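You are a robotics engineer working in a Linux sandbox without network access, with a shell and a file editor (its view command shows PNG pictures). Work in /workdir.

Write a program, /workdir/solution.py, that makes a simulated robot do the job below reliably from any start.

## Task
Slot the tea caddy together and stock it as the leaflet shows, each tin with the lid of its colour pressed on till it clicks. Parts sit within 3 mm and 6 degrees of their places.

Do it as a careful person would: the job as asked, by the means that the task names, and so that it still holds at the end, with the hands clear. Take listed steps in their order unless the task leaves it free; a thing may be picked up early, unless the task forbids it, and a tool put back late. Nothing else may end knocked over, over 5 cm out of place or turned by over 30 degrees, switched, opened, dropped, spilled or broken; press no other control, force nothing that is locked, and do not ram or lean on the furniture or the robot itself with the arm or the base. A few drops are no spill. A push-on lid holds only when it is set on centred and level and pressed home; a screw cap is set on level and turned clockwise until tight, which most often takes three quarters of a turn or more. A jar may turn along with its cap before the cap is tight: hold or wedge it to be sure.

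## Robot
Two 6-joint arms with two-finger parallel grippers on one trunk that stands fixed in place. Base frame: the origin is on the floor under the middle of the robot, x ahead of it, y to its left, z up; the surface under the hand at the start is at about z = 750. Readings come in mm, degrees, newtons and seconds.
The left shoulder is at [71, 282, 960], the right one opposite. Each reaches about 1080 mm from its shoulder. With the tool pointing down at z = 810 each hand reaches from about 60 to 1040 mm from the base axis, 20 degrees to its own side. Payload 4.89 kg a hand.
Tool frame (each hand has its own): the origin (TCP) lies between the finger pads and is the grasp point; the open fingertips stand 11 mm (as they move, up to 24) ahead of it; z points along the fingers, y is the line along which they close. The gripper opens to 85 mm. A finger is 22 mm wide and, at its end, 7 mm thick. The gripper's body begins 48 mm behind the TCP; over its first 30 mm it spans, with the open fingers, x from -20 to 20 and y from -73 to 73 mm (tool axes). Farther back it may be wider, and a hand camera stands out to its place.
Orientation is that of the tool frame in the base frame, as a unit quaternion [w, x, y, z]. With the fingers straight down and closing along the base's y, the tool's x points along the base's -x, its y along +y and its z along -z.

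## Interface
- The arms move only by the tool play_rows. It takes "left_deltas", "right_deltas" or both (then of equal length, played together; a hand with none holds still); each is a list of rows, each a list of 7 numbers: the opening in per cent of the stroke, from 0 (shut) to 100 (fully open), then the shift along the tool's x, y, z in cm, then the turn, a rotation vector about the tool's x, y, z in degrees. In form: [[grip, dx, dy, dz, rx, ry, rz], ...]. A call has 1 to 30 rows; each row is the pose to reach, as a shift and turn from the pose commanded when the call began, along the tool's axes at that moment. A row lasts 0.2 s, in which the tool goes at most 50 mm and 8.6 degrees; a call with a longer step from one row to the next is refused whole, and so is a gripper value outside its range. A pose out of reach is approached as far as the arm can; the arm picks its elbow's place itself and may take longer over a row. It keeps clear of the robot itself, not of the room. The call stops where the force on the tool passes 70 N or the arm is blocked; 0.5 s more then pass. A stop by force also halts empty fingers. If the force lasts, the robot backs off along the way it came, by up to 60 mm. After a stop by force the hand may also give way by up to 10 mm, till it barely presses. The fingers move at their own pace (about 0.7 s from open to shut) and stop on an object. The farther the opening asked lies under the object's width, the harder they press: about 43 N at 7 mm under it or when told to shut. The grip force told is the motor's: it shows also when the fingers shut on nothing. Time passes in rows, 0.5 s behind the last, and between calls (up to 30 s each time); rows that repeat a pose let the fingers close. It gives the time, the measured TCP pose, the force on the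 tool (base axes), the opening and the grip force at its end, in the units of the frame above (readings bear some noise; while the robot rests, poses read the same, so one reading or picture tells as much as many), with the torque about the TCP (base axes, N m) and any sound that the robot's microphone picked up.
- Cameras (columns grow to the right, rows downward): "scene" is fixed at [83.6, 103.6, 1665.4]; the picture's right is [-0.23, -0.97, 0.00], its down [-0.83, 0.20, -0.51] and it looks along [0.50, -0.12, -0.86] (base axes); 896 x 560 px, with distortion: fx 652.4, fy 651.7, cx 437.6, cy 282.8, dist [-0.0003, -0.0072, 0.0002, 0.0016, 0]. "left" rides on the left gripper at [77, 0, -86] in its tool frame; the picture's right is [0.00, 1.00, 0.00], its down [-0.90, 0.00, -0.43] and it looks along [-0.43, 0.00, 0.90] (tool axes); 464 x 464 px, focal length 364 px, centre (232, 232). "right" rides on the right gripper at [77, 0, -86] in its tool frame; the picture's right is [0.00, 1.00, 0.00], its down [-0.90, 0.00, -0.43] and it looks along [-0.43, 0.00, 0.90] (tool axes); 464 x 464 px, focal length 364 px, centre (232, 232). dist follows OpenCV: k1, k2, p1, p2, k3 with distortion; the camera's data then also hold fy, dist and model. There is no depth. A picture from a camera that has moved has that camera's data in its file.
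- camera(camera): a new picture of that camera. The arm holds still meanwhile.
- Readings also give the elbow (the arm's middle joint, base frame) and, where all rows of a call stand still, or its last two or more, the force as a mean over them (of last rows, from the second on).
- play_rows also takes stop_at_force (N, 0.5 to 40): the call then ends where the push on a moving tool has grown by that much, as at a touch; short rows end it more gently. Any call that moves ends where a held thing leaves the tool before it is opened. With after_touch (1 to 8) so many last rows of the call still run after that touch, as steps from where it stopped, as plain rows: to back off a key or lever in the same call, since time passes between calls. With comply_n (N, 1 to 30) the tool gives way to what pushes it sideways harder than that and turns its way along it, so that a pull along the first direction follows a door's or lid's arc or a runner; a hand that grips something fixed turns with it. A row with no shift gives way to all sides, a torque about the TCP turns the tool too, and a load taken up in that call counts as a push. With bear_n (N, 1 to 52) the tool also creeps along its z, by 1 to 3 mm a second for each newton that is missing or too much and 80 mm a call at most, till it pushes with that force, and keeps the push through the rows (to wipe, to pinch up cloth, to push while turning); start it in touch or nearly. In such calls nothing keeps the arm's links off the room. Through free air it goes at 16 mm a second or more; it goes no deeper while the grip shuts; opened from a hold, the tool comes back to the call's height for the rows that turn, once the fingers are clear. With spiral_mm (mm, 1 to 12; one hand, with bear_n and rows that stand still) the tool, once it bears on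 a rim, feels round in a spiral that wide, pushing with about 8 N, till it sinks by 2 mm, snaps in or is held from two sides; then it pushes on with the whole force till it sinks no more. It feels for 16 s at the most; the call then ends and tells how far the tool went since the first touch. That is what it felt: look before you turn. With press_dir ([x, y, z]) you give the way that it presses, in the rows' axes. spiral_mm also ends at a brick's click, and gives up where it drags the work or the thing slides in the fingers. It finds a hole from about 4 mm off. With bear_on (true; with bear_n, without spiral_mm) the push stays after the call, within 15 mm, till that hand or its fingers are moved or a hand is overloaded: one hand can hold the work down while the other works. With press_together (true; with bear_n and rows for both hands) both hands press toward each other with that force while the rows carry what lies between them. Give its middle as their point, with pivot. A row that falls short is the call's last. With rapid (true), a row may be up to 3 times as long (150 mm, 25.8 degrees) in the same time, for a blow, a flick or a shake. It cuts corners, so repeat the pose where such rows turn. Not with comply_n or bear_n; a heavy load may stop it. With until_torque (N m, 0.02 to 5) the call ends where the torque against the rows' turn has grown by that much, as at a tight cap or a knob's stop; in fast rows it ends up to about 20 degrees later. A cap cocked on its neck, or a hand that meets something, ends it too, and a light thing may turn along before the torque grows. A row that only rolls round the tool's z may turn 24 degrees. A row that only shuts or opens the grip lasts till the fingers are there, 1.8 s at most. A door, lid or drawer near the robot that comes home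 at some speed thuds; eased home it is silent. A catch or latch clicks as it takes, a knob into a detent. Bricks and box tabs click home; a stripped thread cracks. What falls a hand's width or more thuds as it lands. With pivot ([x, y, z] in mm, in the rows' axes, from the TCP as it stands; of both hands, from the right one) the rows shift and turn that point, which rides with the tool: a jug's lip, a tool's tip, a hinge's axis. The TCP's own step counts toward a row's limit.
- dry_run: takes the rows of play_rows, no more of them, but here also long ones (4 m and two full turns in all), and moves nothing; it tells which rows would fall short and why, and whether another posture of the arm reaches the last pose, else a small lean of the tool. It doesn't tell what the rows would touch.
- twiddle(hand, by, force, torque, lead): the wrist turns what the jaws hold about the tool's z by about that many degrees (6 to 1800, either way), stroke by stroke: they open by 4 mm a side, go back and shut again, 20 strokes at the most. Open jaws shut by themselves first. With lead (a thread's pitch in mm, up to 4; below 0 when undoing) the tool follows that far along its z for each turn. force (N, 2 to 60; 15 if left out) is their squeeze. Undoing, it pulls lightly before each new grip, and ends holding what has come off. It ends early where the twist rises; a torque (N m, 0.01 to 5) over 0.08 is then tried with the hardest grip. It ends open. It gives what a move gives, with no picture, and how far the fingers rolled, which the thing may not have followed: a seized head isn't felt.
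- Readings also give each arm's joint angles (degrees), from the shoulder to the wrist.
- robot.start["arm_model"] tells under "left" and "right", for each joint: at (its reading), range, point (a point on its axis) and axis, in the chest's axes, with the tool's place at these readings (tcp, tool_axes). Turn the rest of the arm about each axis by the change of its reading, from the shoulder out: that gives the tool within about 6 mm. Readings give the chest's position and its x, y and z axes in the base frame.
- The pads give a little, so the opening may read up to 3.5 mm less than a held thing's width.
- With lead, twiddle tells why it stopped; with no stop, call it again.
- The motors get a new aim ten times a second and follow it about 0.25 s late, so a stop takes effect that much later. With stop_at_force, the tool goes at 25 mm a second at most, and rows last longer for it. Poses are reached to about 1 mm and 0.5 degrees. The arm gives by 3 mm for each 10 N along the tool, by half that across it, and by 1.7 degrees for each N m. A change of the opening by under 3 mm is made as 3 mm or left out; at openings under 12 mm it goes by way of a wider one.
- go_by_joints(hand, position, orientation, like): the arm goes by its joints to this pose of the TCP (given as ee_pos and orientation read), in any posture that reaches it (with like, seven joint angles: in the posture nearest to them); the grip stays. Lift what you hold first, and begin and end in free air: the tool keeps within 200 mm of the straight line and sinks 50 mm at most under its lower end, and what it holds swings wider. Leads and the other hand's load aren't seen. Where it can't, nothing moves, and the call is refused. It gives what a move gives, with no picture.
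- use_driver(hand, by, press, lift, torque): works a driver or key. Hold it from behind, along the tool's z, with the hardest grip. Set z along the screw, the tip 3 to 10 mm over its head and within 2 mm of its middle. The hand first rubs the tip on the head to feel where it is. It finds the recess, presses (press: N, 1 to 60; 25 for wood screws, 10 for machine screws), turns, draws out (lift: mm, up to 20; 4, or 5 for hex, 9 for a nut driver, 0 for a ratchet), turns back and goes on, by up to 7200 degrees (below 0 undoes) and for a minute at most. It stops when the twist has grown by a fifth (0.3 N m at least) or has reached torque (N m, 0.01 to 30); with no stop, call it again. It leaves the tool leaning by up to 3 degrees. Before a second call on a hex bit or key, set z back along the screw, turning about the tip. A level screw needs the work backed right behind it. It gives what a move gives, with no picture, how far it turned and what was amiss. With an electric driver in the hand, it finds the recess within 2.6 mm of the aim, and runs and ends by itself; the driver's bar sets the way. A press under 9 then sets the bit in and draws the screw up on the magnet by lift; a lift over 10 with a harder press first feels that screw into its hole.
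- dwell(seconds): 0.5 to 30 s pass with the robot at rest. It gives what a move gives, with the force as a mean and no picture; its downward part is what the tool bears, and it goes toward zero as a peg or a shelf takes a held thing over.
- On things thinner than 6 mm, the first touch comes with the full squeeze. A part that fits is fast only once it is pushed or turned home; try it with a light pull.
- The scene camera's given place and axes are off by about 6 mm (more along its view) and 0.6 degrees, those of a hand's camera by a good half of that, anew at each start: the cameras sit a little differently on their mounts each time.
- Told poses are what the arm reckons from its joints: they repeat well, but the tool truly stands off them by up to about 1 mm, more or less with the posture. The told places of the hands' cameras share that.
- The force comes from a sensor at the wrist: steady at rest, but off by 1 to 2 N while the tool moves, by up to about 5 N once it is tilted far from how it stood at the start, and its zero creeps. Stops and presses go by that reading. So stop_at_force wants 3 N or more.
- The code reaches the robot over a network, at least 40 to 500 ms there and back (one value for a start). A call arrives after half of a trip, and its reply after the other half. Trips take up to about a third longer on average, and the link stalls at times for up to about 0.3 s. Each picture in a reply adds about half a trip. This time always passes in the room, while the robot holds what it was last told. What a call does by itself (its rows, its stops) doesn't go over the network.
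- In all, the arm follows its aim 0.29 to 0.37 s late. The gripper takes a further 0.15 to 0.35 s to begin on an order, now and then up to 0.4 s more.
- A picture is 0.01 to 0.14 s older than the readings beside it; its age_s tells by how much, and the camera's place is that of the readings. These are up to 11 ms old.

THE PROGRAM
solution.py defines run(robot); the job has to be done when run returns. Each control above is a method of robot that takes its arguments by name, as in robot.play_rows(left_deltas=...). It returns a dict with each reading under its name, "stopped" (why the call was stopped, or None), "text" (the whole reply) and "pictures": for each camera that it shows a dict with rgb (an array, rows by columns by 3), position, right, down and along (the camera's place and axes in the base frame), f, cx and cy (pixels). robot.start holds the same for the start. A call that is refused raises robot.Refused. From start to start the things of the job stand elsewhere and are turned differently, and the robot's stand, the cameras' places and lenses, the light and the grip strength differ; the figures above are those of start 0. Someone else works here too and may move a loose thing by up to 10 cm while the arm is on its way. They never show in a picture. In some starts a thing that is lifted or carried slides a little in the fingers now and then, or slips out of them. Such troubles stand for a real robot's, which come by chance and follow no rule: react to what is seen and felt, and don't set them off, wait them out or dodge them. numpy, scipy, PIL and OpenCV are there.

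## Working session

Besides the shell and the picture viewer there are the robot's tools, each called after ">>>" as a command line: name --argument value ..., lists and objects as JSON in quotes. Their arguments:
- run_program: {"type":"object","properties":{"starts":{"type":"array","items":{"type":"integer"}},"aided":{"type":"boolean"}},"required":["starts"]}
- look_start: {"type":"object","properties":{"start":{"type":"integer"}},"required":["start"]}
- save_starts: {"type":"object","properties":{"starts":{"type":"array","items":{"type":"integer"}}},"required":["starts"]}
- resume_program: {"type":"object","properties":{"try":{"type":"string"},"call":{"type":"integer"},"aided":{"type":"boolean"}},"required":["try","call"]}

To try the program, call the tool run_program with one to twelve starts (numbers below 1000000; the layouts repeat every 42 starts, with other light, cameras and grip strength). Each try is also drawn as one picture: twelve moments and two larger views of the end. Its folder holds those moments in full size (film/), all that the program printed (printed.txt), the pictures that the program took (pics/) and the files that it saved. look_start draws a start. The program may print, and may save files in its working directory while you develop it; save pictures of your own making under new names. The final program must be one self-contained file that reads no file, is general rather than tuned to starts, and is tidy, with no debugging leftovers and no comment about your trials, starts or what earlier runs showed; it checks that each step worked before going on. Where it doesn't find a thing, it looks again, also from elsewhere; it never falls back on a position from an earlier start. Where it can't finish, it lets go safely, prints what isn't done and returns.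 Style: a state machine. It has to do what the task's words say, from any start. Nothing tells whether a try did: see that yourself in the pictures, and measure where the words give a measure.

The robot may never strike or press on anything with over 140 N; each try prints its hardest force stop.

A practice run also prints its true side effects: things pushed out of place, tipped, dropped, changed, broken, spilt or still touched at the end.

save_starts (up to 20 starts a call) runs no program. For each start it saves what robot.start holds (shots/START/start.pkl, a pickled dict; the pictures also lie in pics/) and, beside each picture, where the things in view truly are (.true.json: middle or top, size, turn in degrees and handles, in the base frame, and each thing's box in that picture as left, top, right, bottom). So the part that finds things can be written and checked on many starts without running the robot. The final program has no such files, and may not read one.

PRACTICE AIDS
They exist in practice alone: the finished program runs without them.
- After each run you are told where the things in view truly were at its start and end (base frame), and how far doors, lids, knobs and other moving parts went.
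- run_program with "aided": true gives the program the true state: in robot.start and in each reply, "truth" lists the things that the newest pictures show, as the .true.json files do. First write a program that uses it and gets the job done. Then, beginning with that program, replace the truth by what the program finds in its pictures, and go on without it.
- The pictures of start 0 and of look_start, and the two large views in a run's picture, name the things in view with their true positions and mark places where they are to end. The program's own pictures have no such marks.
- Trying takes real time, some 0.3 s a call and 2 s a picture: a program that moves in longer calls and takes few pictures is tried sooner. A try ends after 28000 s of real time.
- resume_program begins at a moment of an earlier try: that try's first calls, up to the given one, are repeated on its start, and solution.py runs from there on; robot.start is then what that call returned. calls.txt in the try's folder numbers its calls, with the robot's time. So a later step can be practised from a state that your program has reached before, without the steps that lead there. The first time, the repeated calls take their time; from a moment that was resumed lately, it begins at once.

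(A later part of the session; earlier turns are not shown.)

```bash
cd /workdir; ls; wc -l src/*.py; cat src/a_head.py src/b_solid.py src/c_arm.py
```

```text
build.sh
dev
pics
runs
shots
solution.py
src
start0
    90 src/a_head.py
   111 src/b_solid.py
   285 src/c_arm.py
   286 src/d_view.py
    97 src/e_parts.py
    77 src/f_find.py
   129 src/g_stock.py
   314 src/h_cell.py
   177 src/i_plan.py
   513 src/z_job.py
  2079 total
"""Assembles and stocks the tea caddy. Lengths are in mm, angles in degrees, forces in N."""
import collections
import functools
import itertools
import re

import cv2
import numpy as np
from numpy.linalg import inv
from scipy import ndimage
from scipy.spatial.transform import Rotation

X, Y, Z = np.eye(3)
HANDS = ("left", "right")


# ---------------------------------------------------------------- poses

def unit(v):
    v = np.asarray(v, float)
    return v / np.maximum(np.linalg.norm(v, axis=-1, keepdims=True), 1e-12)


def turn(vector):
    return Rotation.from_rotvec(np.asarray(vector, float), degrees=True).as_matrix()


def turn_of(matrix):
    return Rotation.from_matrix(matrix[:3, :3]).as_rotvec(degrees=True)


def pose(position=(0, 0, 0), axes=None):
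    T = np.eye(4)
    T[:3, 3] = position
    if axes is not None:
        T[:3, :3] = axes
    return T


def flat(position, yaw=0.0):
    return pose(position, turn(Z * yaw))


def apply(T, points):
    return np.asarray(points, float) @ T[:3, :3].T + T[:3, 3]


def shifted(T, by):
    return pose(T[:3, 3] + by, T[:3, :3])


def lifted(T, height):
    return shifted(T, (height - T[2, 3]) * Z)


def nudged(T, step):
    """T shifted and turned along its own axes by the six numbers of step."""
    return T @ pose(step[:3], turn(step[3:6]))


def stepped(T, step, about):
    """T carried along as the pose about is nudged by step."""
    return nudged(about, step) @ inv(about) @ T


def between(A, B, share):
    return pose(A[:3, 3] + share * (B[:3, 3] - A[:3, 3]), A[:3, :3] @ turn(share * turn_of(inv(A) @ B)))


def apart(A, B):
    """The distance and the angle between two poses."""
    return np.linalg.norm(A[:3, 3] - B[:3, 3]), np.linalg.norm(turn_of(inv(A) @ B))


def heading(v):
    return np.degrees(np.arctan2(v[1], v[0]))


def wrap(angle, period=360.0):
    return (angle + period / 2) % period - period / 2


def angle_between(a, b):
    return np.degrees(np.arccos(np.clip(unit(a) @ unit(b), -1, 1)))


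def hand_down(yaw, lean=0.0):
    """Tool axes with the fingers down and the camera facing yaw; lean tips the fingers that way."""
    return turn(Z * yaw) @ turn(Y * (180 - lean))


# ---------------------------------------------------------------- solids

class Solid:
    """A box, or a cylinder about its own z, given by its pose and half sizes."""

    def __init__(self, T, half, cylinder=False):
        self.T, self.half, self.cylinder = T, np.asarray(half, float), cylinder

    def moved(self, T):
        return Solid(T @ self.T, self.half, self.cylinder)

    def local(self, points):
        return (points - self.T[:3, 3]) @ self.T[:3, :3]

    def distance(self, points):
        q = np.abs(self.local(points))
        if self.cylinder:
            d = np.stack([np.hypot(q[..., 0], q[..., 1]) - self.half[0], q[..., 2] - self.half[2]], -1)
        else:
            d = q - self.half
        return np.linalg.norm(np.maximum(d, 0), axis=-1) + np.minimum(d.max(-1), 0)

    def hides(self, eye, points, grow=0.0):
        """For each point: whether the solid, grown by so much, lies between it and the eye."""
        start, half = self.local(eye), np.maximum(self.half + grow, 0.01)
        way = self.local(points) - start
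        way = np.where(np.abs(way) < 1e-9, 1e-9, way)
        one, other = (-half - start) / way, (half - start) / way
        enter, leave = np.minimum(one, other).max(-1), np.maximum(one, other).min(-1)
        if self.cylinder:
            a, b = (way[..., :2] ** 2).sum(-1), way[..., :2] @ start[:2]
            root = np.sqrt(np.maximum(b * b - a * (start[:2] @ start[:2] - half[0] ** 2), 0))
            enter, leave = np.maximum(enter, (-b - root) / a), np.minimum(leave, (-b + root) / a)
        return (enter < leave) & (enter < 1) & (leave > 0)

    def skin(self, spacing):
        """Points on the surface, at most about spacing apart."""
        steps = [np.linspace(-h, h, max(2, int(np.ceil(2 * h / spacing)) + 1)) for h in self.half]
        grid = np.stack(np.meshgrid(*steps), -1).reshape(-1, 3)
        grid = grid[(np.abs(grid) > self.half - 1e-6).any(1)]
        if self.cylinder:
            grid[:, :2] *= (np.abs(grid[:, :2]).max(1) / np.maximum(np.hypot(*grid[:, :2].T), 1e-9))[:, None]
        return apply(self.T, grid)

    def corners(self):
        return self.skin(self.half[0] / 3 if self.cylinder else np.inf)


def box(low, high):
    low, high = np.array(low, float), np.array(high, float)
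    return Solid(pose((low + high) / 2), np.abs(high - low) / 2)


def drum(radius, low, high):
    return Solid(pose((0, 0, (low + high) / 2)), (radius, radius, (high - low) / 2), cylinder=True)


def nearest(points, solids, limit=60.0):
    """The distance of each point from the nearest solid, cut off at limit."""
    found = np.full(points.shape[:-1], limit)
    cloud = points.reshape(-1, 3)
    low, high = cloud.min(0), cloud.max(0)
    for solid in solids:
        extent = np.abs(solid.T[:3, :3]) @ solid.half + limit
        if (solid.T[:3, 3] + extent > low).all() and (solid.T[:3, 3] - extent < high).all():
            found = np.minimum(found, solid.distance(points))
    return found


# ---------------------------------------------------------------- the gripper

STROKE = 85.0
FINGER_HALF_WIDTH = 11.0
CAMERA_TILT = 25.5
CAMERA_MOUNT = pose((77.0, 0.0, -85.55), turn(-Y * CAMERA_TILT) @ turn(Z * 90))


def fingertip(opening):
    """How far the fingertips stand ahead of the TCP."""
    return np.sqrt(57.15 ** 2 - (opening / 2 - 5) ** 2) - 32.5


def finger_solids(opening):
    """Pads, pad carriers and links of both fingers, in the tool frame."""
    def link(a, b, half_width, half_thickness):
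        middle, way = (np.array(a) + b) / 2, np.array(b) - a
        return Solid(pose((0, *middle), turn(X * heading(way))),
                     (half_width, np.linalg.norm(way) / 2 + 3, half_thickness))

    y, tip = opening / 2, fingertip(opening)
    pivot, knuckle = (y + 8.2, tip - 43), (y + 26, tip - 47)
    driver = (np.interp(opening, (0, 52, 85), (57, 62, 63)), np.interp(opening, (0, 52, 85), (-61, -74, -85)))
    one = [box((-FINGER_HALF_WIDTH, y, tip - 37.5), (FINGER_HALF_WIDTH, y + 7, tip)),
           box((-8, y + 7, tip - 40), (8, y + 13, tip - 5)),
           link(pivot, knuckle, 13.5, 6.5), link(knuckle, driver, 13.5, 6.5), link(pivot, (13.2, -75), 19.5, 6.5)]
    return one + [solid.moved(flat((0, 0, 0), 180)) for solid in one]


PALM_SOLIDS = [box((-20, -25, -64), (20, 25, -48)), box((-20, -43, -97), (20, 43, -64)), drum(38, -160, -97),
               box((-56, -16, -120), (-28, 16, -80)), box((62, -17, -115), (98, 17, -80))]


@functools.lru_cache(maxsize=None)
def hand_points(opening):
    """Points on the hand; the coarser they lie, the more the part is padded."""
    fingers = finger_solids(opening)
    fine = [solid.skin(5.5) for solid in fingers[0:2] + fingers[5:7]]
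    coarse = [Solid(solid.T, solid.half + padding, solid.cylinder).skin(spacing)
              for solids, padding, spacing in ((fingers[2:5] + fingers[7:], 1.5, 10), (PALM_SOLIDS, 4, 15)) for solid in solids]
    return np.vstack(fine + coarse)

# ---------------------------------------------------------------- the arms

class Trouble(Exception):
    """A step did not work out; the state machine decides how to go on."""


class NoWay(Trouble):
    """An arm cannot get to where it should."""


class Lost(Trouble):
    """A fixture has been searched for in vain."""


UPPER_ARM, FOREARM, WRIST_SIDE, WRIST_AHEAD, WRIST_TO_TCP = 425.0, 392.2, 134.0, 100.0, 242.0
REACH = (156.0, 803.0)
ROLL_LIMIT = 168.0
ARM_MARGIN = 12.0
ROW_SHIFT, ROW_TURN, CALL_ROWS = 40.0, 7.5, 30


class Arm:
    """One arm: its kinematics, the room that it takes up, and its moves."""

    def __init__(self, robot, hand, readings):
        self.robot, self.hand, self.readings = robot, hand, readings
        self.side = 1 if hand == "left" else -1
        self.shoulder = np.add(readings["chest position"], robot.start["arm_model"][hand]["point"][0])
        self.offsets, self.shift = [], np.zeros(3)
        self.note_offset(robot.start["pictures"][hand])
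        self.aim = self.tool
        self.grip = min(self.opening, STROKE)
        self.load, self.heard = None, []
        self.mount, self.grey = np.zeros(6), None
        self.calibrated, self.parked, self.barred = False, False, []

    @property
    def reading(self):
        w, x, y, z = self.readings[self.hand + "_orientation"]
        return pose(self.readings[self.hand + "_ee_pos"], Rotation.from_quat([x, y, z, w]).as_matrix())

    @property
    def tool(self):
        """The measured pose, in the frame in which the cameras' pictures are read."""
        return shifted(self.reading, np.median(self.offsets, 0) + self.shift)

    def note_offset(self, picture):
        self.offsets.append(picture["position"] - apply(self.reading, CAMERA_MOUNT[:3, 3]))

    @property
    def opening(self):
        return self.readings[self.hand + "_opening"]

    @property
    def force(self):
        return np.array(self.readings[self.hand + "_force"])

    def posture(self, poses):
        """For tool poses: how far within reach they are, the swing and roll angles, and balls that fill the links."""
        poses = np.asarray(poses).reshape(-1, 4, 4)
        x, z = poses[:, :3, 0], poses[:, :3, 2]
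        wrist = poses[:, :3, 3] - WRIST_TO_TCP * z - self.shoulder
        radius = np.hypot(wrist[:, 0], wrist[:, 1])
        swing = np.arctan2(wrist[:, 1], wrist[:, 0]) + self.side * np.arcsin(np.minimum(WRIST_SIDE / radius, 1))
        out = np.stack([np.cos(swing), np.sin(swing), 0 * swing], -1)
        left = np.cross(Z, out)
        ahead = unit(np.cross(z, left))
        roll = np.degrees(np.arctan2((x * np.cross(z, ahead)).sum(1), -(x * ahead).sum(1)))
        outward = self.side * left
        second = wrist - WRIST_AHEAD * ahead
        first = second + WRIST_SIDE * outward
        span = np.linalg.norm(first, axis=1)
        along = np.clip((UPPER_ARM ** 2 - FOREARM ** 2 + span ** 2) / (2 * span), -UPPER_ARM, UPPER_ARM)
        elbow = unit(first) * along[:, None] + np.cross(unit(first), left) * np.sqrt(UPPER_ARM ** 2 - along ** 2)[:, None]
        reachable = ((span > REACH[0]) & (span < REACH[1]) & (np.abs(roll) < ROLL_LIMIT) & (radius > WRIST_SIDE + 45)
                     & (np.abs((z * left).sum(1)) < 0.9) & (np.abs(swing) < np.radians(160)))
        balls = [(0 * elbow, 70)] + [(elbow * s - 138 * outward, 68 if s in (0, 1) else 52) for s in np.linspace(0, 1, 7)]
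        balls += [(elbow, 66)] + [(elbow + (first - elbow) * s, 44) for s in np.linspace(0.15, 0.85, 6)]
        balls += [(first + 25 * outward, 52), (first - 50 * outward, 44), (second - 25 * ahead, 50), (second, 50),
                  (wrist - 25 * z, 50), (wrist, 50), (wrist + 60 * z, 44)]
        centres = np.stack([centre for centre, _ in balls], 1) + self.shoulder
        for barred in self.barred:
            reachable &= np.linalg.norm(centres - barred, axis=2).max(1) > 25
        within = np.where(reachable, np.minimum(span - REACH[0], REACH[1] - span), 0)
        return within, np.degrees(swing), roll, centres, np.array([r for _, r in balls], float)

    def solids(self, T=None):
        """The room that this arm takes up, now or at T, as the other arm has to mind it."""
        T = self.aim if T is None else T
        _, _, _, centres, radii = self.posture(T)
        balls = [drum(r, -r, r).moved(pose(c)) for c, r in zip(centres[0], radii)]
        return balls + [box((-60, -80, -160), (100, 80, 30)).moved(T)]

    def perches(self):
        """Poses in which the arm may wait, the usual one first."""
        for height, bearing, radius in itertools.product((1120, 1250), (40, 25, 10, 0, -15, -30, 65, 90), (300, 380)):
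            way = turn(Z * self.side * bearing) @ X
            yield pose(self.shoulder * (1, 1, 0) + radius * way + height * Z, hand_down(heading(way)))

    def keeps_off(self, T, solids, margin=0.0):
        """Whether at T both the links and the hand have room to spare."""
        return self.arm_clearance(T, solids)[0] > margin and self.hand_clearance(T, self.swept(), solids)[0] > 22

    def arm_clearance(self, poses, solids):
        """For each pose, the room to spare round the links; far below zero where it is out of reach."""
        poses = np.asarray(poses).reshape(-1, 4, 4)
        within, _, _, centres, radii = self.posture(poses)
        spare = (nearest(centres[:, 3:], solids, 130.0) - radii[3:]).min(1)
        marks = np.array([[0, 0, 0], [0, 45, -60], [0, -45, -60], [70, 0, -97], [-25, 0, -100], [0, 0, -150]], float)
        hand = marks @ poses[:, :3, :3].transpose(0, 2, 1) + poses[:, None, :3, 3]
        hand = np.concatenate([hand, centres[:, -3:]], 1)
        gaps = np.linalg.norm(hand[:, :, None] - centres[:, None, :8], axis=-1) - radii[:8] - 40
        return np.where(within > 0, np.min([spare, gaps.min((1, 2)), within + ARM_MARGIN / 2], 0) - ARM_MARGIN, -1000.0)

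    @staticmethod
    def hand_clearance(poses, points, solids):
        """For each pose, the least distance of these points of the tool frame from the solids."""
        poses = np.asarray(poses).reshape(-1, 4, 4)
        parts = [poses[i:i + 12] for i in range(0, len(poses), 12)]
        return np.concatenate([nearest(points @ p[:, :3, :3].transpose(0, 2, 1) + p[:, None, :3, 3], solids, 30.0).min(1)
                               for p in parts])

    def leg(self, A, B, step=ROW_SHIFT):
        """Poses from A to B, a row apart. The hand swings round the way that the wrist's range allows."""
        _, swing, roll, _, _ = self.posture([A, B])
        _, _, z, w = Rotation.from_matrix(B[:3, :3] @ A[:3, :3].T).as_quat()
        expected = swing[1] - swing[0] + roll[1] - roll[0]
        yaw = expected + wrap(2 * np.degrees(np.arctan2(z, w)) - expected)
        rest = turn_of(A[:3, :3].T @ turn(-Z * yaw) @ B[:3, :3])
        way = B[:3, 3] - A[:3, 3]
        rate = np.linalg.norm(Z * yaw + A[:3, :3] @ rest)
        count = int(np.ceil(max(np.linalg.norm(way) / step, rate / ROW_TURN, 1)))
        return [pose(A[:3, 3] + s * way, turn(Z * yaw * s) @ A[:3, :3] @ turn(rest * s))
                for s in np.linspace(0, 1, count + 1)[1:]]

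    def swept(self):
        """Points of the hand and of what it holds, in the tool frame."""
        points = hand_points(round(self.opening))
        if self.load is not None:
            points = np.vstack([points, apply(self.load.in_hand, self.load.shape.skin)])
        return points

    def route(self, goal, solids, start=None, points=None):
        """Poses to pass on a free way to goal, or None."""
        start = self.aim if start is None else start
        points = self.swept() if points is None else points
        ends = np.array([start, goal])
        need_hand = np.minimum(self.hand_clearance(ends, points, solids) - 0.5, 18.0)
        need_arm = min(self.arm_clearance(ends, solids).min() - 1, 0.0)
        if self.arm_clearance(goal, solids)[0] < -ARM_MARGIN / 2:
            return None

        def free(A, B):
            path = np.array([A] + self.leg(A, B, 12.0))
            if np.abs(np.diff(self.posture(path)[2])).max() > 90:
                return False
            if A is start and need_arm < -100:
                path = path[np.argmax(self.posture(path)[0] > 0):]
            if self.arm_clearance(path, solids).min() < max(need_arm, -100):
                return False
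            away = np.linalg.norm(path[:, None, :3, 3] - ends[:, :3, 3], axis=-1)
            need = np.minimum((need_hand + 0.15 * np.maximum(away - 70, 0)).min(1), 18.0)
            return (self.hand_clearance(path, points, solids) >= need).all()

        def exits(T, height):
            rise = max(height - T[2, 3], 0.0)
            inward = unit((self.shoulder - T[:3, 3]) * (1, 1, 0))
            for way in (Z, Z + 0.35 * inward, T[:3, 2] / min(T[2, 2], -0.5), Z + inward, Z - 0.5 * inward):
                yield shifted(T, rise * way)

        if free(start, goal):
            return [goal]
        for height in (900.0, 960.0, 1030.0, 1110.0):
            up = next((T for T in exits(start, height) if free(start, T)), None)
            over = next((T for T in exits(goal, height) if free(T, goal)), None)
            if up is None or over is None:
                continue
            if free(up, over):
                return [up, over, goal]
            for bearing, radius in itertools.product((30, 55, 5), (520, 380)):
                middle = self.shoulder + turn(-Z * self.side * bearing) @ (radius * X)
                middle[2] = height + 40
                first, second = pose(middle, up[:3, :3]), pose(middle, over[:3, :3])
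                if free(up, first) and free(first, second) and free(second, over):
                    return [up, first, second, over, goal]
        return None

    def play(self, poses, grip=None, **options):
        """One call of rows through these poses. Returns why it stopped, or None."""
        self.grip = self.grip if grip is None else min(grip, STROKE)
        steps = [inv(self.aim) @ T for T in poses]
        rows = [[100 * self.grip / STROKE, *map(float, D[:3, 3] / 10), *map(float, turn_of(D))] for D in steps]
        reply = self.robot.play_rows(**{self.hand + "_deltas": rows}, **options)
        self.readings.update(reply)
        self.heard += re.findall(r"heard: (.*)", reply["text"])
        stopped, tool = reply["stopped"], self.tool
        if stopped and "row's line" in stopped:
            line = [between(A, B, s) for A, B in zip([self.aim] + poses, poses) for s in np.linspace(0, 1, 21)]
            self.aim = min(line, key=lambda T: sum(apart(T, tool)))
        else:
            self.aim = tool if stopped else poses[-1]
        return stopped

    def heard_click(self):
        return any("snap" in sound or "click" in sound for sound in self.heard)

    def settle(self):
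        """In free air the arm stands where it was sent; if it does not, go on from where it is."""
        gap, angle = apart(self.aim, self.tool)
        if gap > 1.6 or angle > 0.8:
            self.play([self.aim] * 2)
            gap, angle = apart(self.aim, self.tool)
            if gap > 1.6 or angle > 0.8:
                self.aim = self.tool

    def move(self, *goals, grip=None, step=ROW_SHIFT):
        """Goes through the poses in free air, easing into each."""
        for _ in range(2):
            path = []
            for A, B in zip((self.aim,) + goals, goals):
                if max(apart(A, B)) > 0.05 or B is goals[-1]:
                    leg = self.leg(A, B, step)
                    path += leg[:-1] + [between(([A] + leg)[-2], B, 0.7), B]
            while path:
                count = min(len(path), CALL_ROWS)
                while np.abs(np.cumsum([apart(A, B)[1] for A, B in zip([self.aim] + path, path[:count])]))[-1] > 170:
                    count -= 1
                stopped = self.play(path[:count], grip)
                path = path[count:]
                self.check_load()
                if stopped:
                    raise Trouble(f"the {self.hand} arm {stopped}")
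            self.settle()
            if apart(self.aim, goals[-1])[0] < 0.01:
                return
            goals = goals[-1:]
        if apart(self.tool, goals[-1])[0] > 3:
            self.fall_short(goals[-1])

    def bar(self, goal):
        """Notes a posture that the arm has turned out not to get to, so that the next plan does not count on it."""
        self.barred.append(self.posture(goal)[3][0])

    def fall_short(self, goal):
        self.bar(goal)
        self.aim = self.tool
        raise Trouble(f"the {self.hand} arm fell short of its goal")

    def holds(self, width):
        """Whether the fingers have stopped on something of about that width."""
        return width - min(6.0, 0.6 * width) < self.opening < width + 3

    def check_load(self):
        if self.load is not None and not self.holds(self.load.width):
            raise Trouble(f"the {self.load.name} slipped out of the fingers")

        self.play([self.aim], opening)

    def feel(self, *goals, force, step):
        """Goes through the poses until the push has grown by force. Returns whether it touched."""
        path, stopped = [T for A, B in zip((self.aim,) + goals, goals) for T in self.leg(A, B, step)], None
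        while path and not stopped:
            stopped, path = self.play(path[:CALL_ROWS], stop_at_force=force), path[CALL_ROWS:]
            self.check_load()
        if "robot's body" in (stopped or "") or not stopped and apart(self.aim, self.tool)[0] > 4 + np.linalg.norm(self.force) / 2:
            self.fall_short(goals[-1])
        return bool(stopped)

    def grope(self, radius):
        """Bears down lightly and feels round in a spiral until what is held sinks in."""
        down = self.aim[:3, :3].T @ -Z
        self.play([self.aim] * 2, bear_n=10, spiral_mm=radius, press_dir=[float(v) for v in down])
        self.aim = self.tool
        self.check_load()

    def picture(self):
        picture = self.robot.camera(camera=self.hand)["pictures"][self.hand]
        self.note_offset(picture)
        view = View({**picture, "position": picture["position"] + self.shift}, self)
        if apart(self.aim, view.tool)[0] < 1.6:
            self.aim = between(self.aim, view.tool, 0.3)
        return view
```

```bash
cd /workdir; cat src/d_view.py src/e_parts.py
```

```text
# ---------------------------------------------------------------- pictures

HUES = {"red": (2, 8, 0.45), "yellow": (48, 7, 0.6), "green": (136, 25, 0.35), "blue": (219, 10, 0.5),
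        "brown": (23, 8, 0.38), "wood": (35, 9, 0.33), "board": (27, 10, 0.33)}


def ramp(value, zero, one):
    return np.clip((value - zero) / (one - zero), 0, 1)


def lookup(image, uv):
    """The image's values at pixel places of any array shape."""
    cloud = uv.reshape(-1, 2).astype(np.float32)
    rows = -(-len(cloud) // 1024)
    cloud = np.resize(cloud, (max(rows, 1), 1024, 2))
    found = cv2.remap(image, cloud, None, cv2.INTER_LINEAR, borderMode=cv2.BORDER_CONSTANT, borderValue=0)
    return found.reshape(-1, *image.shape[2:])[:uv[..., 0].size].reshape(uv.shape[:-1] + image.shape[2:])


class View:
    """A picture with its camera; that of a hand follows the calibration of that hand's mount."""

    def __init__(self, picture, arm=None):
        self.rgb = np.asarray(picture["rgb"])[..., :3]
        axes = np.stack([picture["right"], picture["down"], picture["along"]], 1)
        self.told = pose(picture["position"], Rotation.from_matrix(axes).as_matrix())
        self.focal = np.array([picture["f"], picture.get("fy", picture["f"])])
        self.centre = np.array([picture["cx"], picture["cy"]]) - 0.5
        self.dist = picture.get("dist")
        self.arm = arm
        self.tool, self.opening = (self.told @ inv(CAMERA_MOUNT), arm.opening) if arm else (None, None)
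        self.held = arm.load.shape.at(self.tool @ arm.load.in_hand) if arm and arm.load else []

    @property
    def camera(self):
        return nudged(self.told, self.arm.mount) if self.arm else self.told

    @property
    def eye(self):
        return self.camera[:3, 3]

    def project(self, points, camera=None):
        q = apply(inv(self.camera if camera is None else camera), points)
        depth = np.maximum(q[..., 2], 1.0)
        x, y = np.clip(q[..., 0] / depth, -3, 3), np.clip(q[..., 1] / depth, -3, 3)
        if self.dist is not None:
            k1, k2, p1, p2, k3 = self.dist
            r2 = np.minimum(x * x + y * y, 1.5)
            gain = 1 + r2 * (k1 + r2 * (k2 + r2 * k3))
            x, y = x * gain + 2 * p1 * x * y + p2 * (r2 + 2 * x * x), y * gain + p1 * (r2 + 2 * y * y) + 2 * p2 * x * y
        return np.stack([x, y], -1) * self.focal + self.centre

    def cover(self, solids, grow=0):
        """The pixels that the solids take up, grown by so many pixels."""
        mask = np.zeros(self.rgb.shape[:2], np.uint8)
        back = inv(self.camera)
        for solid in solids:
            corners = solid.corners()
            if (apply(back, corners)[:, 2] < 5).any():
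                corners = solid.skin(solid.half.max() / 8)
                corners = corners[apply(back, corners)[:, 2] > 5]
            if len(corners) > 2:
                cv2.fillConvexPoly(mask, cv2.convexHull(self.project(corners).round().astype(np.int32)), 1)
        return cv2.dilate(mask, np.ones((2 * grow + 1, 2 * grow + 1), np.uint8)) > 0

    def clear(self):
        """1 where a pixel shows the room, 0 at the border and behind the hand's own fingers."""
        mask = np.zeros(self.rgb.shape[:2], np.float32)
        mask[3:-3, 3:-3] = 1
        if self.arm:
            fingers = [s.moved(self.tool) for s in finger_solids(self.opening) + PALM_SOLIDS[:2]]
            mask[self.cover(fingers, 3 if self.arm.calibrated else 14)] = 0
        return mask

    def sees(self, points, hiders=()):
        """For each point: whether it is in the picture with none of the solids before it."""
        seen, hiders = lookup(self.clear, self.project(points)) > 0.99, [*hiders, *self.held]
        if seen.any() and hiders:
            points = points + 2 * unit(self.eye - points)
            middle = points[seen].mean(0)
            sight = self.eye + np.linspace(0, 1, 40)[:, None] * (middle - self.eye)
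            reach = np.linalg.norm(points[seen] - middle, axis=1).max() + 12
            for solid in hiders:
                if solid.distance(sight).min() < reach:
                    seen &= ~solid.hides(self.eye, points, 0.7)
        return seen

    @property
    def warmth(self):
        """For each pixel: how far its red exceeds its blue, as a share of its brightness."""
        red, green, blue = cv2.split(cv2.GaussianBlur(self.rgb.astype(np.float32), (0, 0), 1.3))
        return (red - blue) / (red + green + blue + 6)

    @property
    @functools.lru_cache(maxsize=8)
    def smooth(self):
        return cv2.GaussianBlur(self.rgb.astype(np.float32), (0, 0), 0.7)

    @functools.lru_cache(maxsize=18)
    def gradients(self, blur):
        """Per pixel the sums over the colours of gx*gx, gx*gy and gy*gy, in units of the picture's grain."""
        image = cv2.GaussianBlur(self.rgb.astype(np.float32), (0, 0), blur) * np.float32(blur / 8.8)
        gx, gy = cv2.Sobel(image, -1, 1, 0), cv2.Sobel(image, -1, 0, 1)
        tensor = cv2.merge([cv2.transform(product, np.ones((1, 3))) for product in (gx * gx, gx * gy, gy * gy)])
        return tensor / np.float32(max(np.percentile(tensor[::3, ::3, 0] + tensor[::3, ::3, 2], 40), 0.3))

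    def edginess(self, uv, normal, blur=1.1):
        """From 0 to 1: how clearly an edge with this normal passes through each pixel place."""
        xx, xy, yy = np.moveaxis(lookup(self.gradients(blur), uv), -1, 0)
        across = xx * normal[..., 0] ** 2 + 2 * xy * normal[..., 0] * normal[..., 1] + yy * normal[..., 1] ** 2
        strength = np.maximum(np.sqrt(np.maximum(across, 0)) - np.sqrt(np.maximum(xx + yy - across, 0)) - 0.7, 0)
        return strength / (strength + 4.0)

    @property
    @functools.lru_cache(maxsize=20)
    def hsv(self):
        """Hue, saturation and value, with the camera's colour cast taken out."""
        image = cv2.GaussianBlur(self.rgb.astype(np.float32), (0, 0), 0.9) + 2
        pixels = image[::4, ::4].reshape(-1, 3)
        tint = pixels / pixels.mean(1, keepdims=True)
        grey = tint[(np.ptp(tint, axis=1) < 0.3) & (pixels.mean(1) > 20)]
        cast = np.median(grey, 0) / (0.975, 0.995, 1.03) if len(grey) > 300 else np.ones(3)
        return cv2.cvtColor((image / np.clip(cast, 0.92, 1.08) / 255).astype(np.float32), cv2.COLOR_RGB2HSV)

    @functools.lru_cache(maxsize=20)
    def likeness(self, colour):
        """From 0 to 1 for each pixel: how much it is of that colour. White is warmer than the grey of the tray."""
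        hue, saturation, value = cv2.split(self.hsv)
        if colour == "white":
            level = float(np.percentile(value[self.clear > 0], 25))
            warm = np.maximum(ramp(self.warmth - self.arm.grey, 0.007, 0.018), ramp(value, 0.95, 0.99))
            return warm * ramp(saturation, 0.24, 0.14) * ramp(value, min(1.5 * level, 0.24), min(3.6 * level, 0.6))
        middle, spread, strength = HUES[colour]
        return (ramp(np.abs(wrap(hue - middle)), 1.6 * spread, spread) * ramp(saturation, 0.55 * strength, strength)
                * ramp(value * saturation, 0.02, 0.04))

    def snap(self, uv, normal, reach):
        """The offset along the normal to the best edge within reach, and whether there is one."""
        steps = np.arange(-reach - 0.75, reach + 0.76, 0.25)
        along = np.stack([normal[:, 1], -normal[:, 0]], -1)
        line = uv[:, None] + normal[:, None] * steps[:, None]
        profile = sum(lookup(self.smooth, line + k * along[:, None]) for k in (-1.2, 0, 1.2)) / 3
        slope = np.linalg.norm(profile[:, 4:] - profile[:, :-4], axis=2)
        places = steps[3:-3]
        before, peak, after = slope[:, :-2], slope[:, 1:-1], slope[:, 2:]
        merit = np.where((peak >= before) & (peak >= after), peak / (1 + (places / reach) ** 2), 0)
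        rows, best = np.arange(len(uv)), merit.argmax(1)
        before, peak, after = before[rows, best], peak[rows, best], after[rows, best]
        offset = places[best] + 0.125 * np.clip((after - before) / (2 * peak - before - after + 1e-6), -1, 1)
        weight = self.edginess(uv + normal * offset[:, None], normal) * (merit[rows, best] > 0)
        return offset, weight


# ---------------------------------------------------------------- fitting shapes to pictures

class Shape:
    """The solids of a thing and the edges that it shows: straight lines, rims (radius, z) and round sides."""

    def __init__(self, solids, lines=(), rims=(), sides=(), spacing=4.0, detail=None):
        self.solids, self.lines, self.sides, self.spacing = solids, lines, sides, spacing
        self.detail = solids if detail is None else detail
        points, ways = [], []
        for a, b in lines:
            a, way = np.array(a, float), np.subtract(b, a)
            count = max(3, int(np.linalg.norm(way) / spacing))
            points.append(a + way * (np.arange(count)[:, None] + 1) / (count + 1))
            ways.append(np.tile(unit(way), (count, 1)))
        for radius, z in rims:
            angles = np.linspace(0, 2 * np.pi, int(2 * np.pi * radius / spacing), endpoint=False)
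            ring = np.stack([np.cos(angles), np.sin(angles), 0 * angles], -1)
            points.append(radius * ring + z * Z)
            ways.append(np.cross(Z, ring))
        self.points, self.ways = np.vstack(points), np.vstack(ways)

    def skin(self):
        return np.vstack([solid.skin(7.0) for solid in self.solids])

    def at(self, T):
        return [solid.moved(T) for solid in self.solids]

    def edges(self, T, view, hiders=()):
        """Points and directions, in the shape's frame, of the edges that this view can show."""
        eye = apply(inv(T), view.eye)
        points, ways = [self.points], [self.ways]
        for (radius, low, high), sign in itertools.product(self.sides, (1, -1)):
            if np.hypot(*eye[:2]) > radius + 5:
                angle = np.arctan2(eye[1], eye[0]) + sign * np.arccos(radius / np.hypot(*eye[:2]))
                heights = np.linspace(low, high, max(2, int((high - low) / self.spacing)) + 2)[1:-1, None]
                points.append(radius * np.array([np.cos(angle), np.sin(angle), 0]) + heights * Z)
                ways.append(np.tile(Z, (len(heights), 1)))
        points, ways = np.vstack(points), np.vstack(ways)
        placed = apply(T, points)
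        seen = np.linalg.norm(view.project(placed + ways @ T[:3, :3].T) - view.project(placed), axis=1) > 0.15
        for solid in self.detail:
            seen &= ~solid.hides(eye, points, -0.25)
        seen[seen] = view.sees(placed[seen], hiders)
        return points[seen], ways[seen]


def project_edges(view, poses, points, ways):
    """Pixel places and normals of edge points, for one pose or a stack of them."""
    axes = np.swapaxes(poses[..., :3, :3], -1, -2)
    placed = points @ axes + poses[..., None, :3, 3]
    uv = view.project(placed)
    along = unit(view.project(placed + ways @ axes) - uv)
    return uv, np.stack([-along[..., 1], along[..., 0]], -1)


def edge_scores(shape, poses, views, hiders=(), tolerance=0.0, most=160):
    """For each of some nearby poses, from 0 to 1: how well edges within the tolerance bear the shape out."""
    poses = np.asarray(poses)
    total, count = np.zeros(len(poses)), 0
    middle = poses[np.linalg.norm(poses[:, :3, 3] - poses[:, :3, 3].mean(0), axis=1).argmin()]
    for view in views:
        points, ways = shape.edges(middle, view, hiders)
        every = len(points) // most + 1
        if len(points):
            pixels = tolerance * view.focal[0] / np.linalg.norm(apply(middle, points.mean(0)) - view.eye)
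            blur = 1.1 if pixels < 2.5 else 2.0 if pixels < 5 else 3.5
            for i in range(0, len(poses), 2000):
                uv, normal = project_edges(view, poses[i:i + 2000], points[::every], ways[::every])
                total[i:i + 2000] += every * view.edginess(uv, normal, blur).sum(1)
            count += len(points)
    return total / max(count, 20)


def pose_grid(T, **spans):
    """Poses round T; each of x, y, z, rx, ry, rz that is given as (half range, step) is varied."""
    names = ("x", "y", "z", "rx", "ry", "rz")
    values = [np.arange(-round(spans[n][0] / spans[n][1]), round(spans[n][0] / spans[n][1]) + 1) * spans[n][1]
              if n in spans else [0.0] for n in names]
    steps = np.stack(np.meshgrid(*values), -1).reshape(-1, 6)
    grid = np.tile(np.eye(4), (len(steps), 1, 1))
    grid[:, :3, :3], grid[:, :3, 3] = turn(steps[:, 3:]), steps[:, :3]
    return T @ grid


def sweep(shape, T, views, hiders=(), about=None, **spans):
    """The pose of a grid round T, along its own axes or those of about, at which the edges fit best."""
    about = T if about is None else about
    grid = pose_grid(about, **spans) @ inv(about) @ T
    tolerance = max(step for name, (_, step) in spans.items() if len(name) == 1)
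    return grid[edge_scores(shape, grid, views, hiders, tolerance).argmax()]


def refine(shape, start, views, slack, hiders=(), reaches=(3.0, 2.0, 1.5), arm=None, about=None):
    """Fits the pose to the edges; slack is how far it may stray along and about its own axes or those of about.

    With arm, that hand's camera mount is fitted along. Returns the pose and the share of edge points borne out."""
    about = start if about is None else about
    slack = np.r_[np.maximum(slack, 1e-3), [4.0] * 3 + [0.5] * 3 if arm else []]
    step = np.r_[np.zeros(6), arm.mount if arm else []]
    support = 0.0
    for reach in reaches:
        T, matches, count = stepped(start, step, about), [], 0
        for view in views:
            points, ways = shape.edges(T, view, hiders)
            count += len(points)
            if len(points):
                uv, normal = project_edges(view, T, points, ways)
                offset, weight = view.snap(uv, normal, reach)
                matches.append((view, points, uv + normal * offset[:, None], normal, weight))
        if count < 8:
            return T, 0.0

        def misses(step):
            T = stepped(start, step, about)
            return np.concatenate([((view.project(apply(T, points), nudged(view.told, step[6:]) if arm else None) - found)
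                                    * normal).sum(1) for view, points, found, normal, _ in matches])

        weights = np.concatenate([match[4] for match in matches])
        miss = misses(step)
        slopes = np.stack([(misses(step + 0.01 * e) - miss) / 0.01 for e in np.eye(len(step))], 1)
        change = np.zeros(len(step))
        for k in range(6):
            w = weights / (1 + ((miss + slopes @ change) / (reach / min(1 + k, 3.5))) ** 2)
            change = -np.linalg.solve((slopes.T * w) @ slopes + np.diag(slack ** -2.0), (slopes.T * w) @ miss + step / slack ** 2)
        step = step + change
        support = ((np.abs(miss + slopes @ change) < 0.9) & (weights > 0.15)).sum() / max(count, 20)
        if arm:
            arm.mount = step[6:]
    return stepped(start, step, about), support


# ---------------------------------------------------------------- the parts
# Each shape's origin is the middle of its underside. The caddy's x runs from left to right, its y to the back.

TABLE_Z = 750.0
TABLE_WIDTH = 695.0
BASE_TOP, GROOVE_FLOOR, PITCH = 20.0, 10.0, 68.0
WALL_TOP = BASE_TOP + 44.0
NOTCH_DEPTH = 22.0
TRAY_TOP, FIN_TOP = 6.0, 26.5
RACK_FLOOR, RACK_PITCH = 8.0, 34.0
TIN_HEIGHT, POT_HEIGHT, LID_HEIGHT, CLIP_HEIGHT = 74.0, 70.0, 14.0, 21.0
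CLIP_DEPTH, LID_SEAT = 17.4, 66.6
TEA_COLOURS, POT_COLOURS = ("green", "red", "yellow"), ("white", "brown", "blue")


def outline(x0, y0, x1, y1, z):
    corners = [(x0, y0, z), (x1, y0, z), (x1, y1, z), (x0, y1, z)]
    return list(zip(corners, corners[1:] + corners[:1]))


def box_lines(x0, y0, z0, x1, y1, z1):
    return (outline(x0, y0, x1, y1, z0) + outline(x0, y0, x1, y1, z1)
            + [((x, y, z0), (x, y, z1)) for x in (x0, x1) for y in (y0, y1)])


def wall_shape(length, height, notches, from_top):
    """A 5 mm board along x with notches in its upper or lower edge."""
    cut, back = (height, 0.0) if from_top else (0.0, height)
    floor = height - NOTCH_DEPTH if from_top else NOTCH_DEPTH
    lead = cut + 1.5 * np.sign(floor - cut)
    ends = [-length / 2] + [x + side * 2.8 for x in notches for side in (-1, 1)] + [length / 2]
    detail, lines = [box((ends[0], -2.5, back), (ends[-1], 2.5, floor))], []
    for x0, x1 in zip(ends[::2], ends[1::2]):
        detail.append(box((x0, -2.5, back), (x1, 2.5, lead)))
        detail.append(box((x0 + 1.5 * (x0 > ends[0]), -2.5, back), (x1 - 1.5 * (x1 < ends[-1]), 2.5, cut)))
        lines += [((x0 + 1, y, cut), (x1 - 1, y, cut)) for y in (-2.5, 2.5)]
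    for y in (-2.5, 2.5):
        lines += [((ends[0], y, back), (ends[-1], y, back))] + [((x, y, 0), (x, y, height)) for x in (ends[0], ends[-1])]
        lines += [((x, y, floor), (x, y, lead)) for x in ends[1:-1]] + [((x - 2.2, y, floor), (x + 2.2, y, floor)) for x in notches]
    lines += [((x, -2.2, z), (x, 2.2, z)) for x in (ends[0], ends[-1]) for z in (0, height)]
    lines += [((x, -2.2, z), (x, 2.2, z)) for x in ends[1:-1] for z in (floor, lead)]
    return Shape([box((ends[0], -2.5, 0), (ends[-1], 2.5, height))], lines, detail=detail)


def joined(parts, spacing):
    """One shape made of (shape, pose) pairs."""
    return Shape([solid for shape, T in parts for solid in shape.at(T)],
                 [apply(T, line) for shape, T in parts for line in shape.lines
                  if np.linalg.norm(np.subtract(*line)) > 30], spacing=spacing,
                 detail=[solid.moved(T) for shape, T in parts for solid in shape.detail])


GROOVES = PITCH * np.array([-1.5, -0.5, 0.5, 1.5])
BASE = Shape([box((-123, -90, 0), (123, 90, BASE_TOP))], outline(-123, -90, 123, 90, BASE_TOP))
GROOVED_BASE = Shape(BASE.solids, BASE.lines + [((x + s, -78, BASE_TOP), (x + s, 78, BASE_TOP)) for x in GROOVES for s in (-3, 3)])
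SHORT_WALL = wall_shape(160, 54, (-PITCH, 0, PITCH), True)
LONG_WALL = wall_shape(228, 44, GROOVES, False)
TALL_WALL = wall_shape(228, 105, GROOVES, False)
WALL_PLACES = ([(SHORT_WALL, flat((x, 0, GROOVE_FLOOR), 90)) for x in GROOVES]
               + [(shape, flat((0, y, BASE_TOP))) for shape, y in zip((LONG_WALL, LONG_WALL, TALL_WALL), (-PITCH, 0, PITCH))])
TIN = Shape([drum(26, 0, 64), drum(24, 60, TIN_HEIGHT)], rims=[(26, 0), (22.9, TIN_HEIGHT)], sides=[(26, 2, 60)], spacing=3,
            detail=[drum(26, 0, 62), drum(22.9, 60, TIN_HEIGHT)])
POT = Shape([drum(25, 0, POT_HEIGHT), drum(22, 60, 88)], rims=[(25, 0), (25, POT_HEIGHT), (23, POT_HEIGHT)],
            sides=[(25, 2, 68)], spacing=3, detail=[drum(25, 0, POT_HEIGHT), drum(20.5, 60, 86)])
LID = Shape([drum(27.3, 0, LID_HEIGHT)], rims=[(27.3, 0), (27.2, LID_HEIGHT - 0.2)], sides=[(27.3, 1, 13)], spacing=3)
CLIP = Shape([box((-20, -5.5, 0), (20, 5.5, CLIP_HEIGHT))], box_lines(-20, -5.5, 0, 20, 5.5, CLIP_HEIGHT), spacing=2)

TABLE = Shape([box((0, 0, -40), (TABLE_WIDTH, 1200, 0))],
              [((0, 0, 0), (TABLE_WIDTH, 0, 0))] + [((x, 0, 0), (x, 700, 0)) for x in (0, TABLE_WIDTH)], spacing=10)
ROOM_WALL = box((TABLE_WIDTH, -2000, -750), (TABLE_WIDTH + 400, 2500, 1500))
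TRAY = Shape([box((-130, -145, 0), (130, 145, TRAY_TOP))] + [box((x - 20, -124, 0), (x + 20, -119.4, FIN_TOP)) for x in (-80, 4, 88)],
             outline(-130, -145, 130, 145, TRAY_TOP), spacing=8)
RACK = Shape([box((-126, -60, 0), (126, 60, 22))], outline(-126, -60, 126, 60, 22), spacing=8)
RACK_WALLS = [TALL_WALL, LONG_WALL, LONG_WALL] + [SHORT_WALL] * 4
SHEET = pose((0, 0, 8.5), turn(X * 59.7))
LEAFLET = Shape([box((-210, 0, -4), (210, 299, 0)).moved(SHEET), box((-210, 0, 0), (210, 170, 4)),
                 box((-210, 100, 0), (210, 170, 170))],
                [apply(SHEET, line) for line in outline(-210, 0, 210, 299, 0)], spacing=8)
LEAFLET.detail = []
PLAN_MIDDLE, PLAN_PITCH, PLAN_TINS, PLAN_POTS, PLAN_CLIPS = 100.6, 25.6, 58.0, 32.5, 19.3
ROBOT_BODY = [box((-110, -520, 0), (150, 520, 800)), drum(45, 800, 1500).moved(pose((-40, 0, 0))),
              drum(70, 790, 900).moved(pose((60, 420, 0))), drum(70, 790, 900).moved(pose((60, -420, 0)))]

# The middles of the areas in which the fixtures are searched for, along the table's axes.
BASE_ON_TABLE, RACK_ON_TABLE = flat((185, 160, 0)), flat((199, 390, 0))
TRAY_ON_TABLE, LEAFLET_ON_TABLE = flat((485, 185, 0)), flat((320, 550, 0))
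STOCK_AREA, LEAFLET_AREA = box((0, 0, 0), (TABLE_WIDTH, 1200, 120)), box((0, 490, 0), (TABLE_WIDTH - 130, 1200, 275))


def rack_slot(index):
    return flat(((index - 3) * RACK_PITCH, 0, RACK_FLOOR), 90)


FULL_RACK = joined([(shape, rack_slot(i)) for i, shape in enumerate(RACK_WALLS)], 8)
ON_TABLE = (8, 8, 1.0, 0, 0, 3)
```

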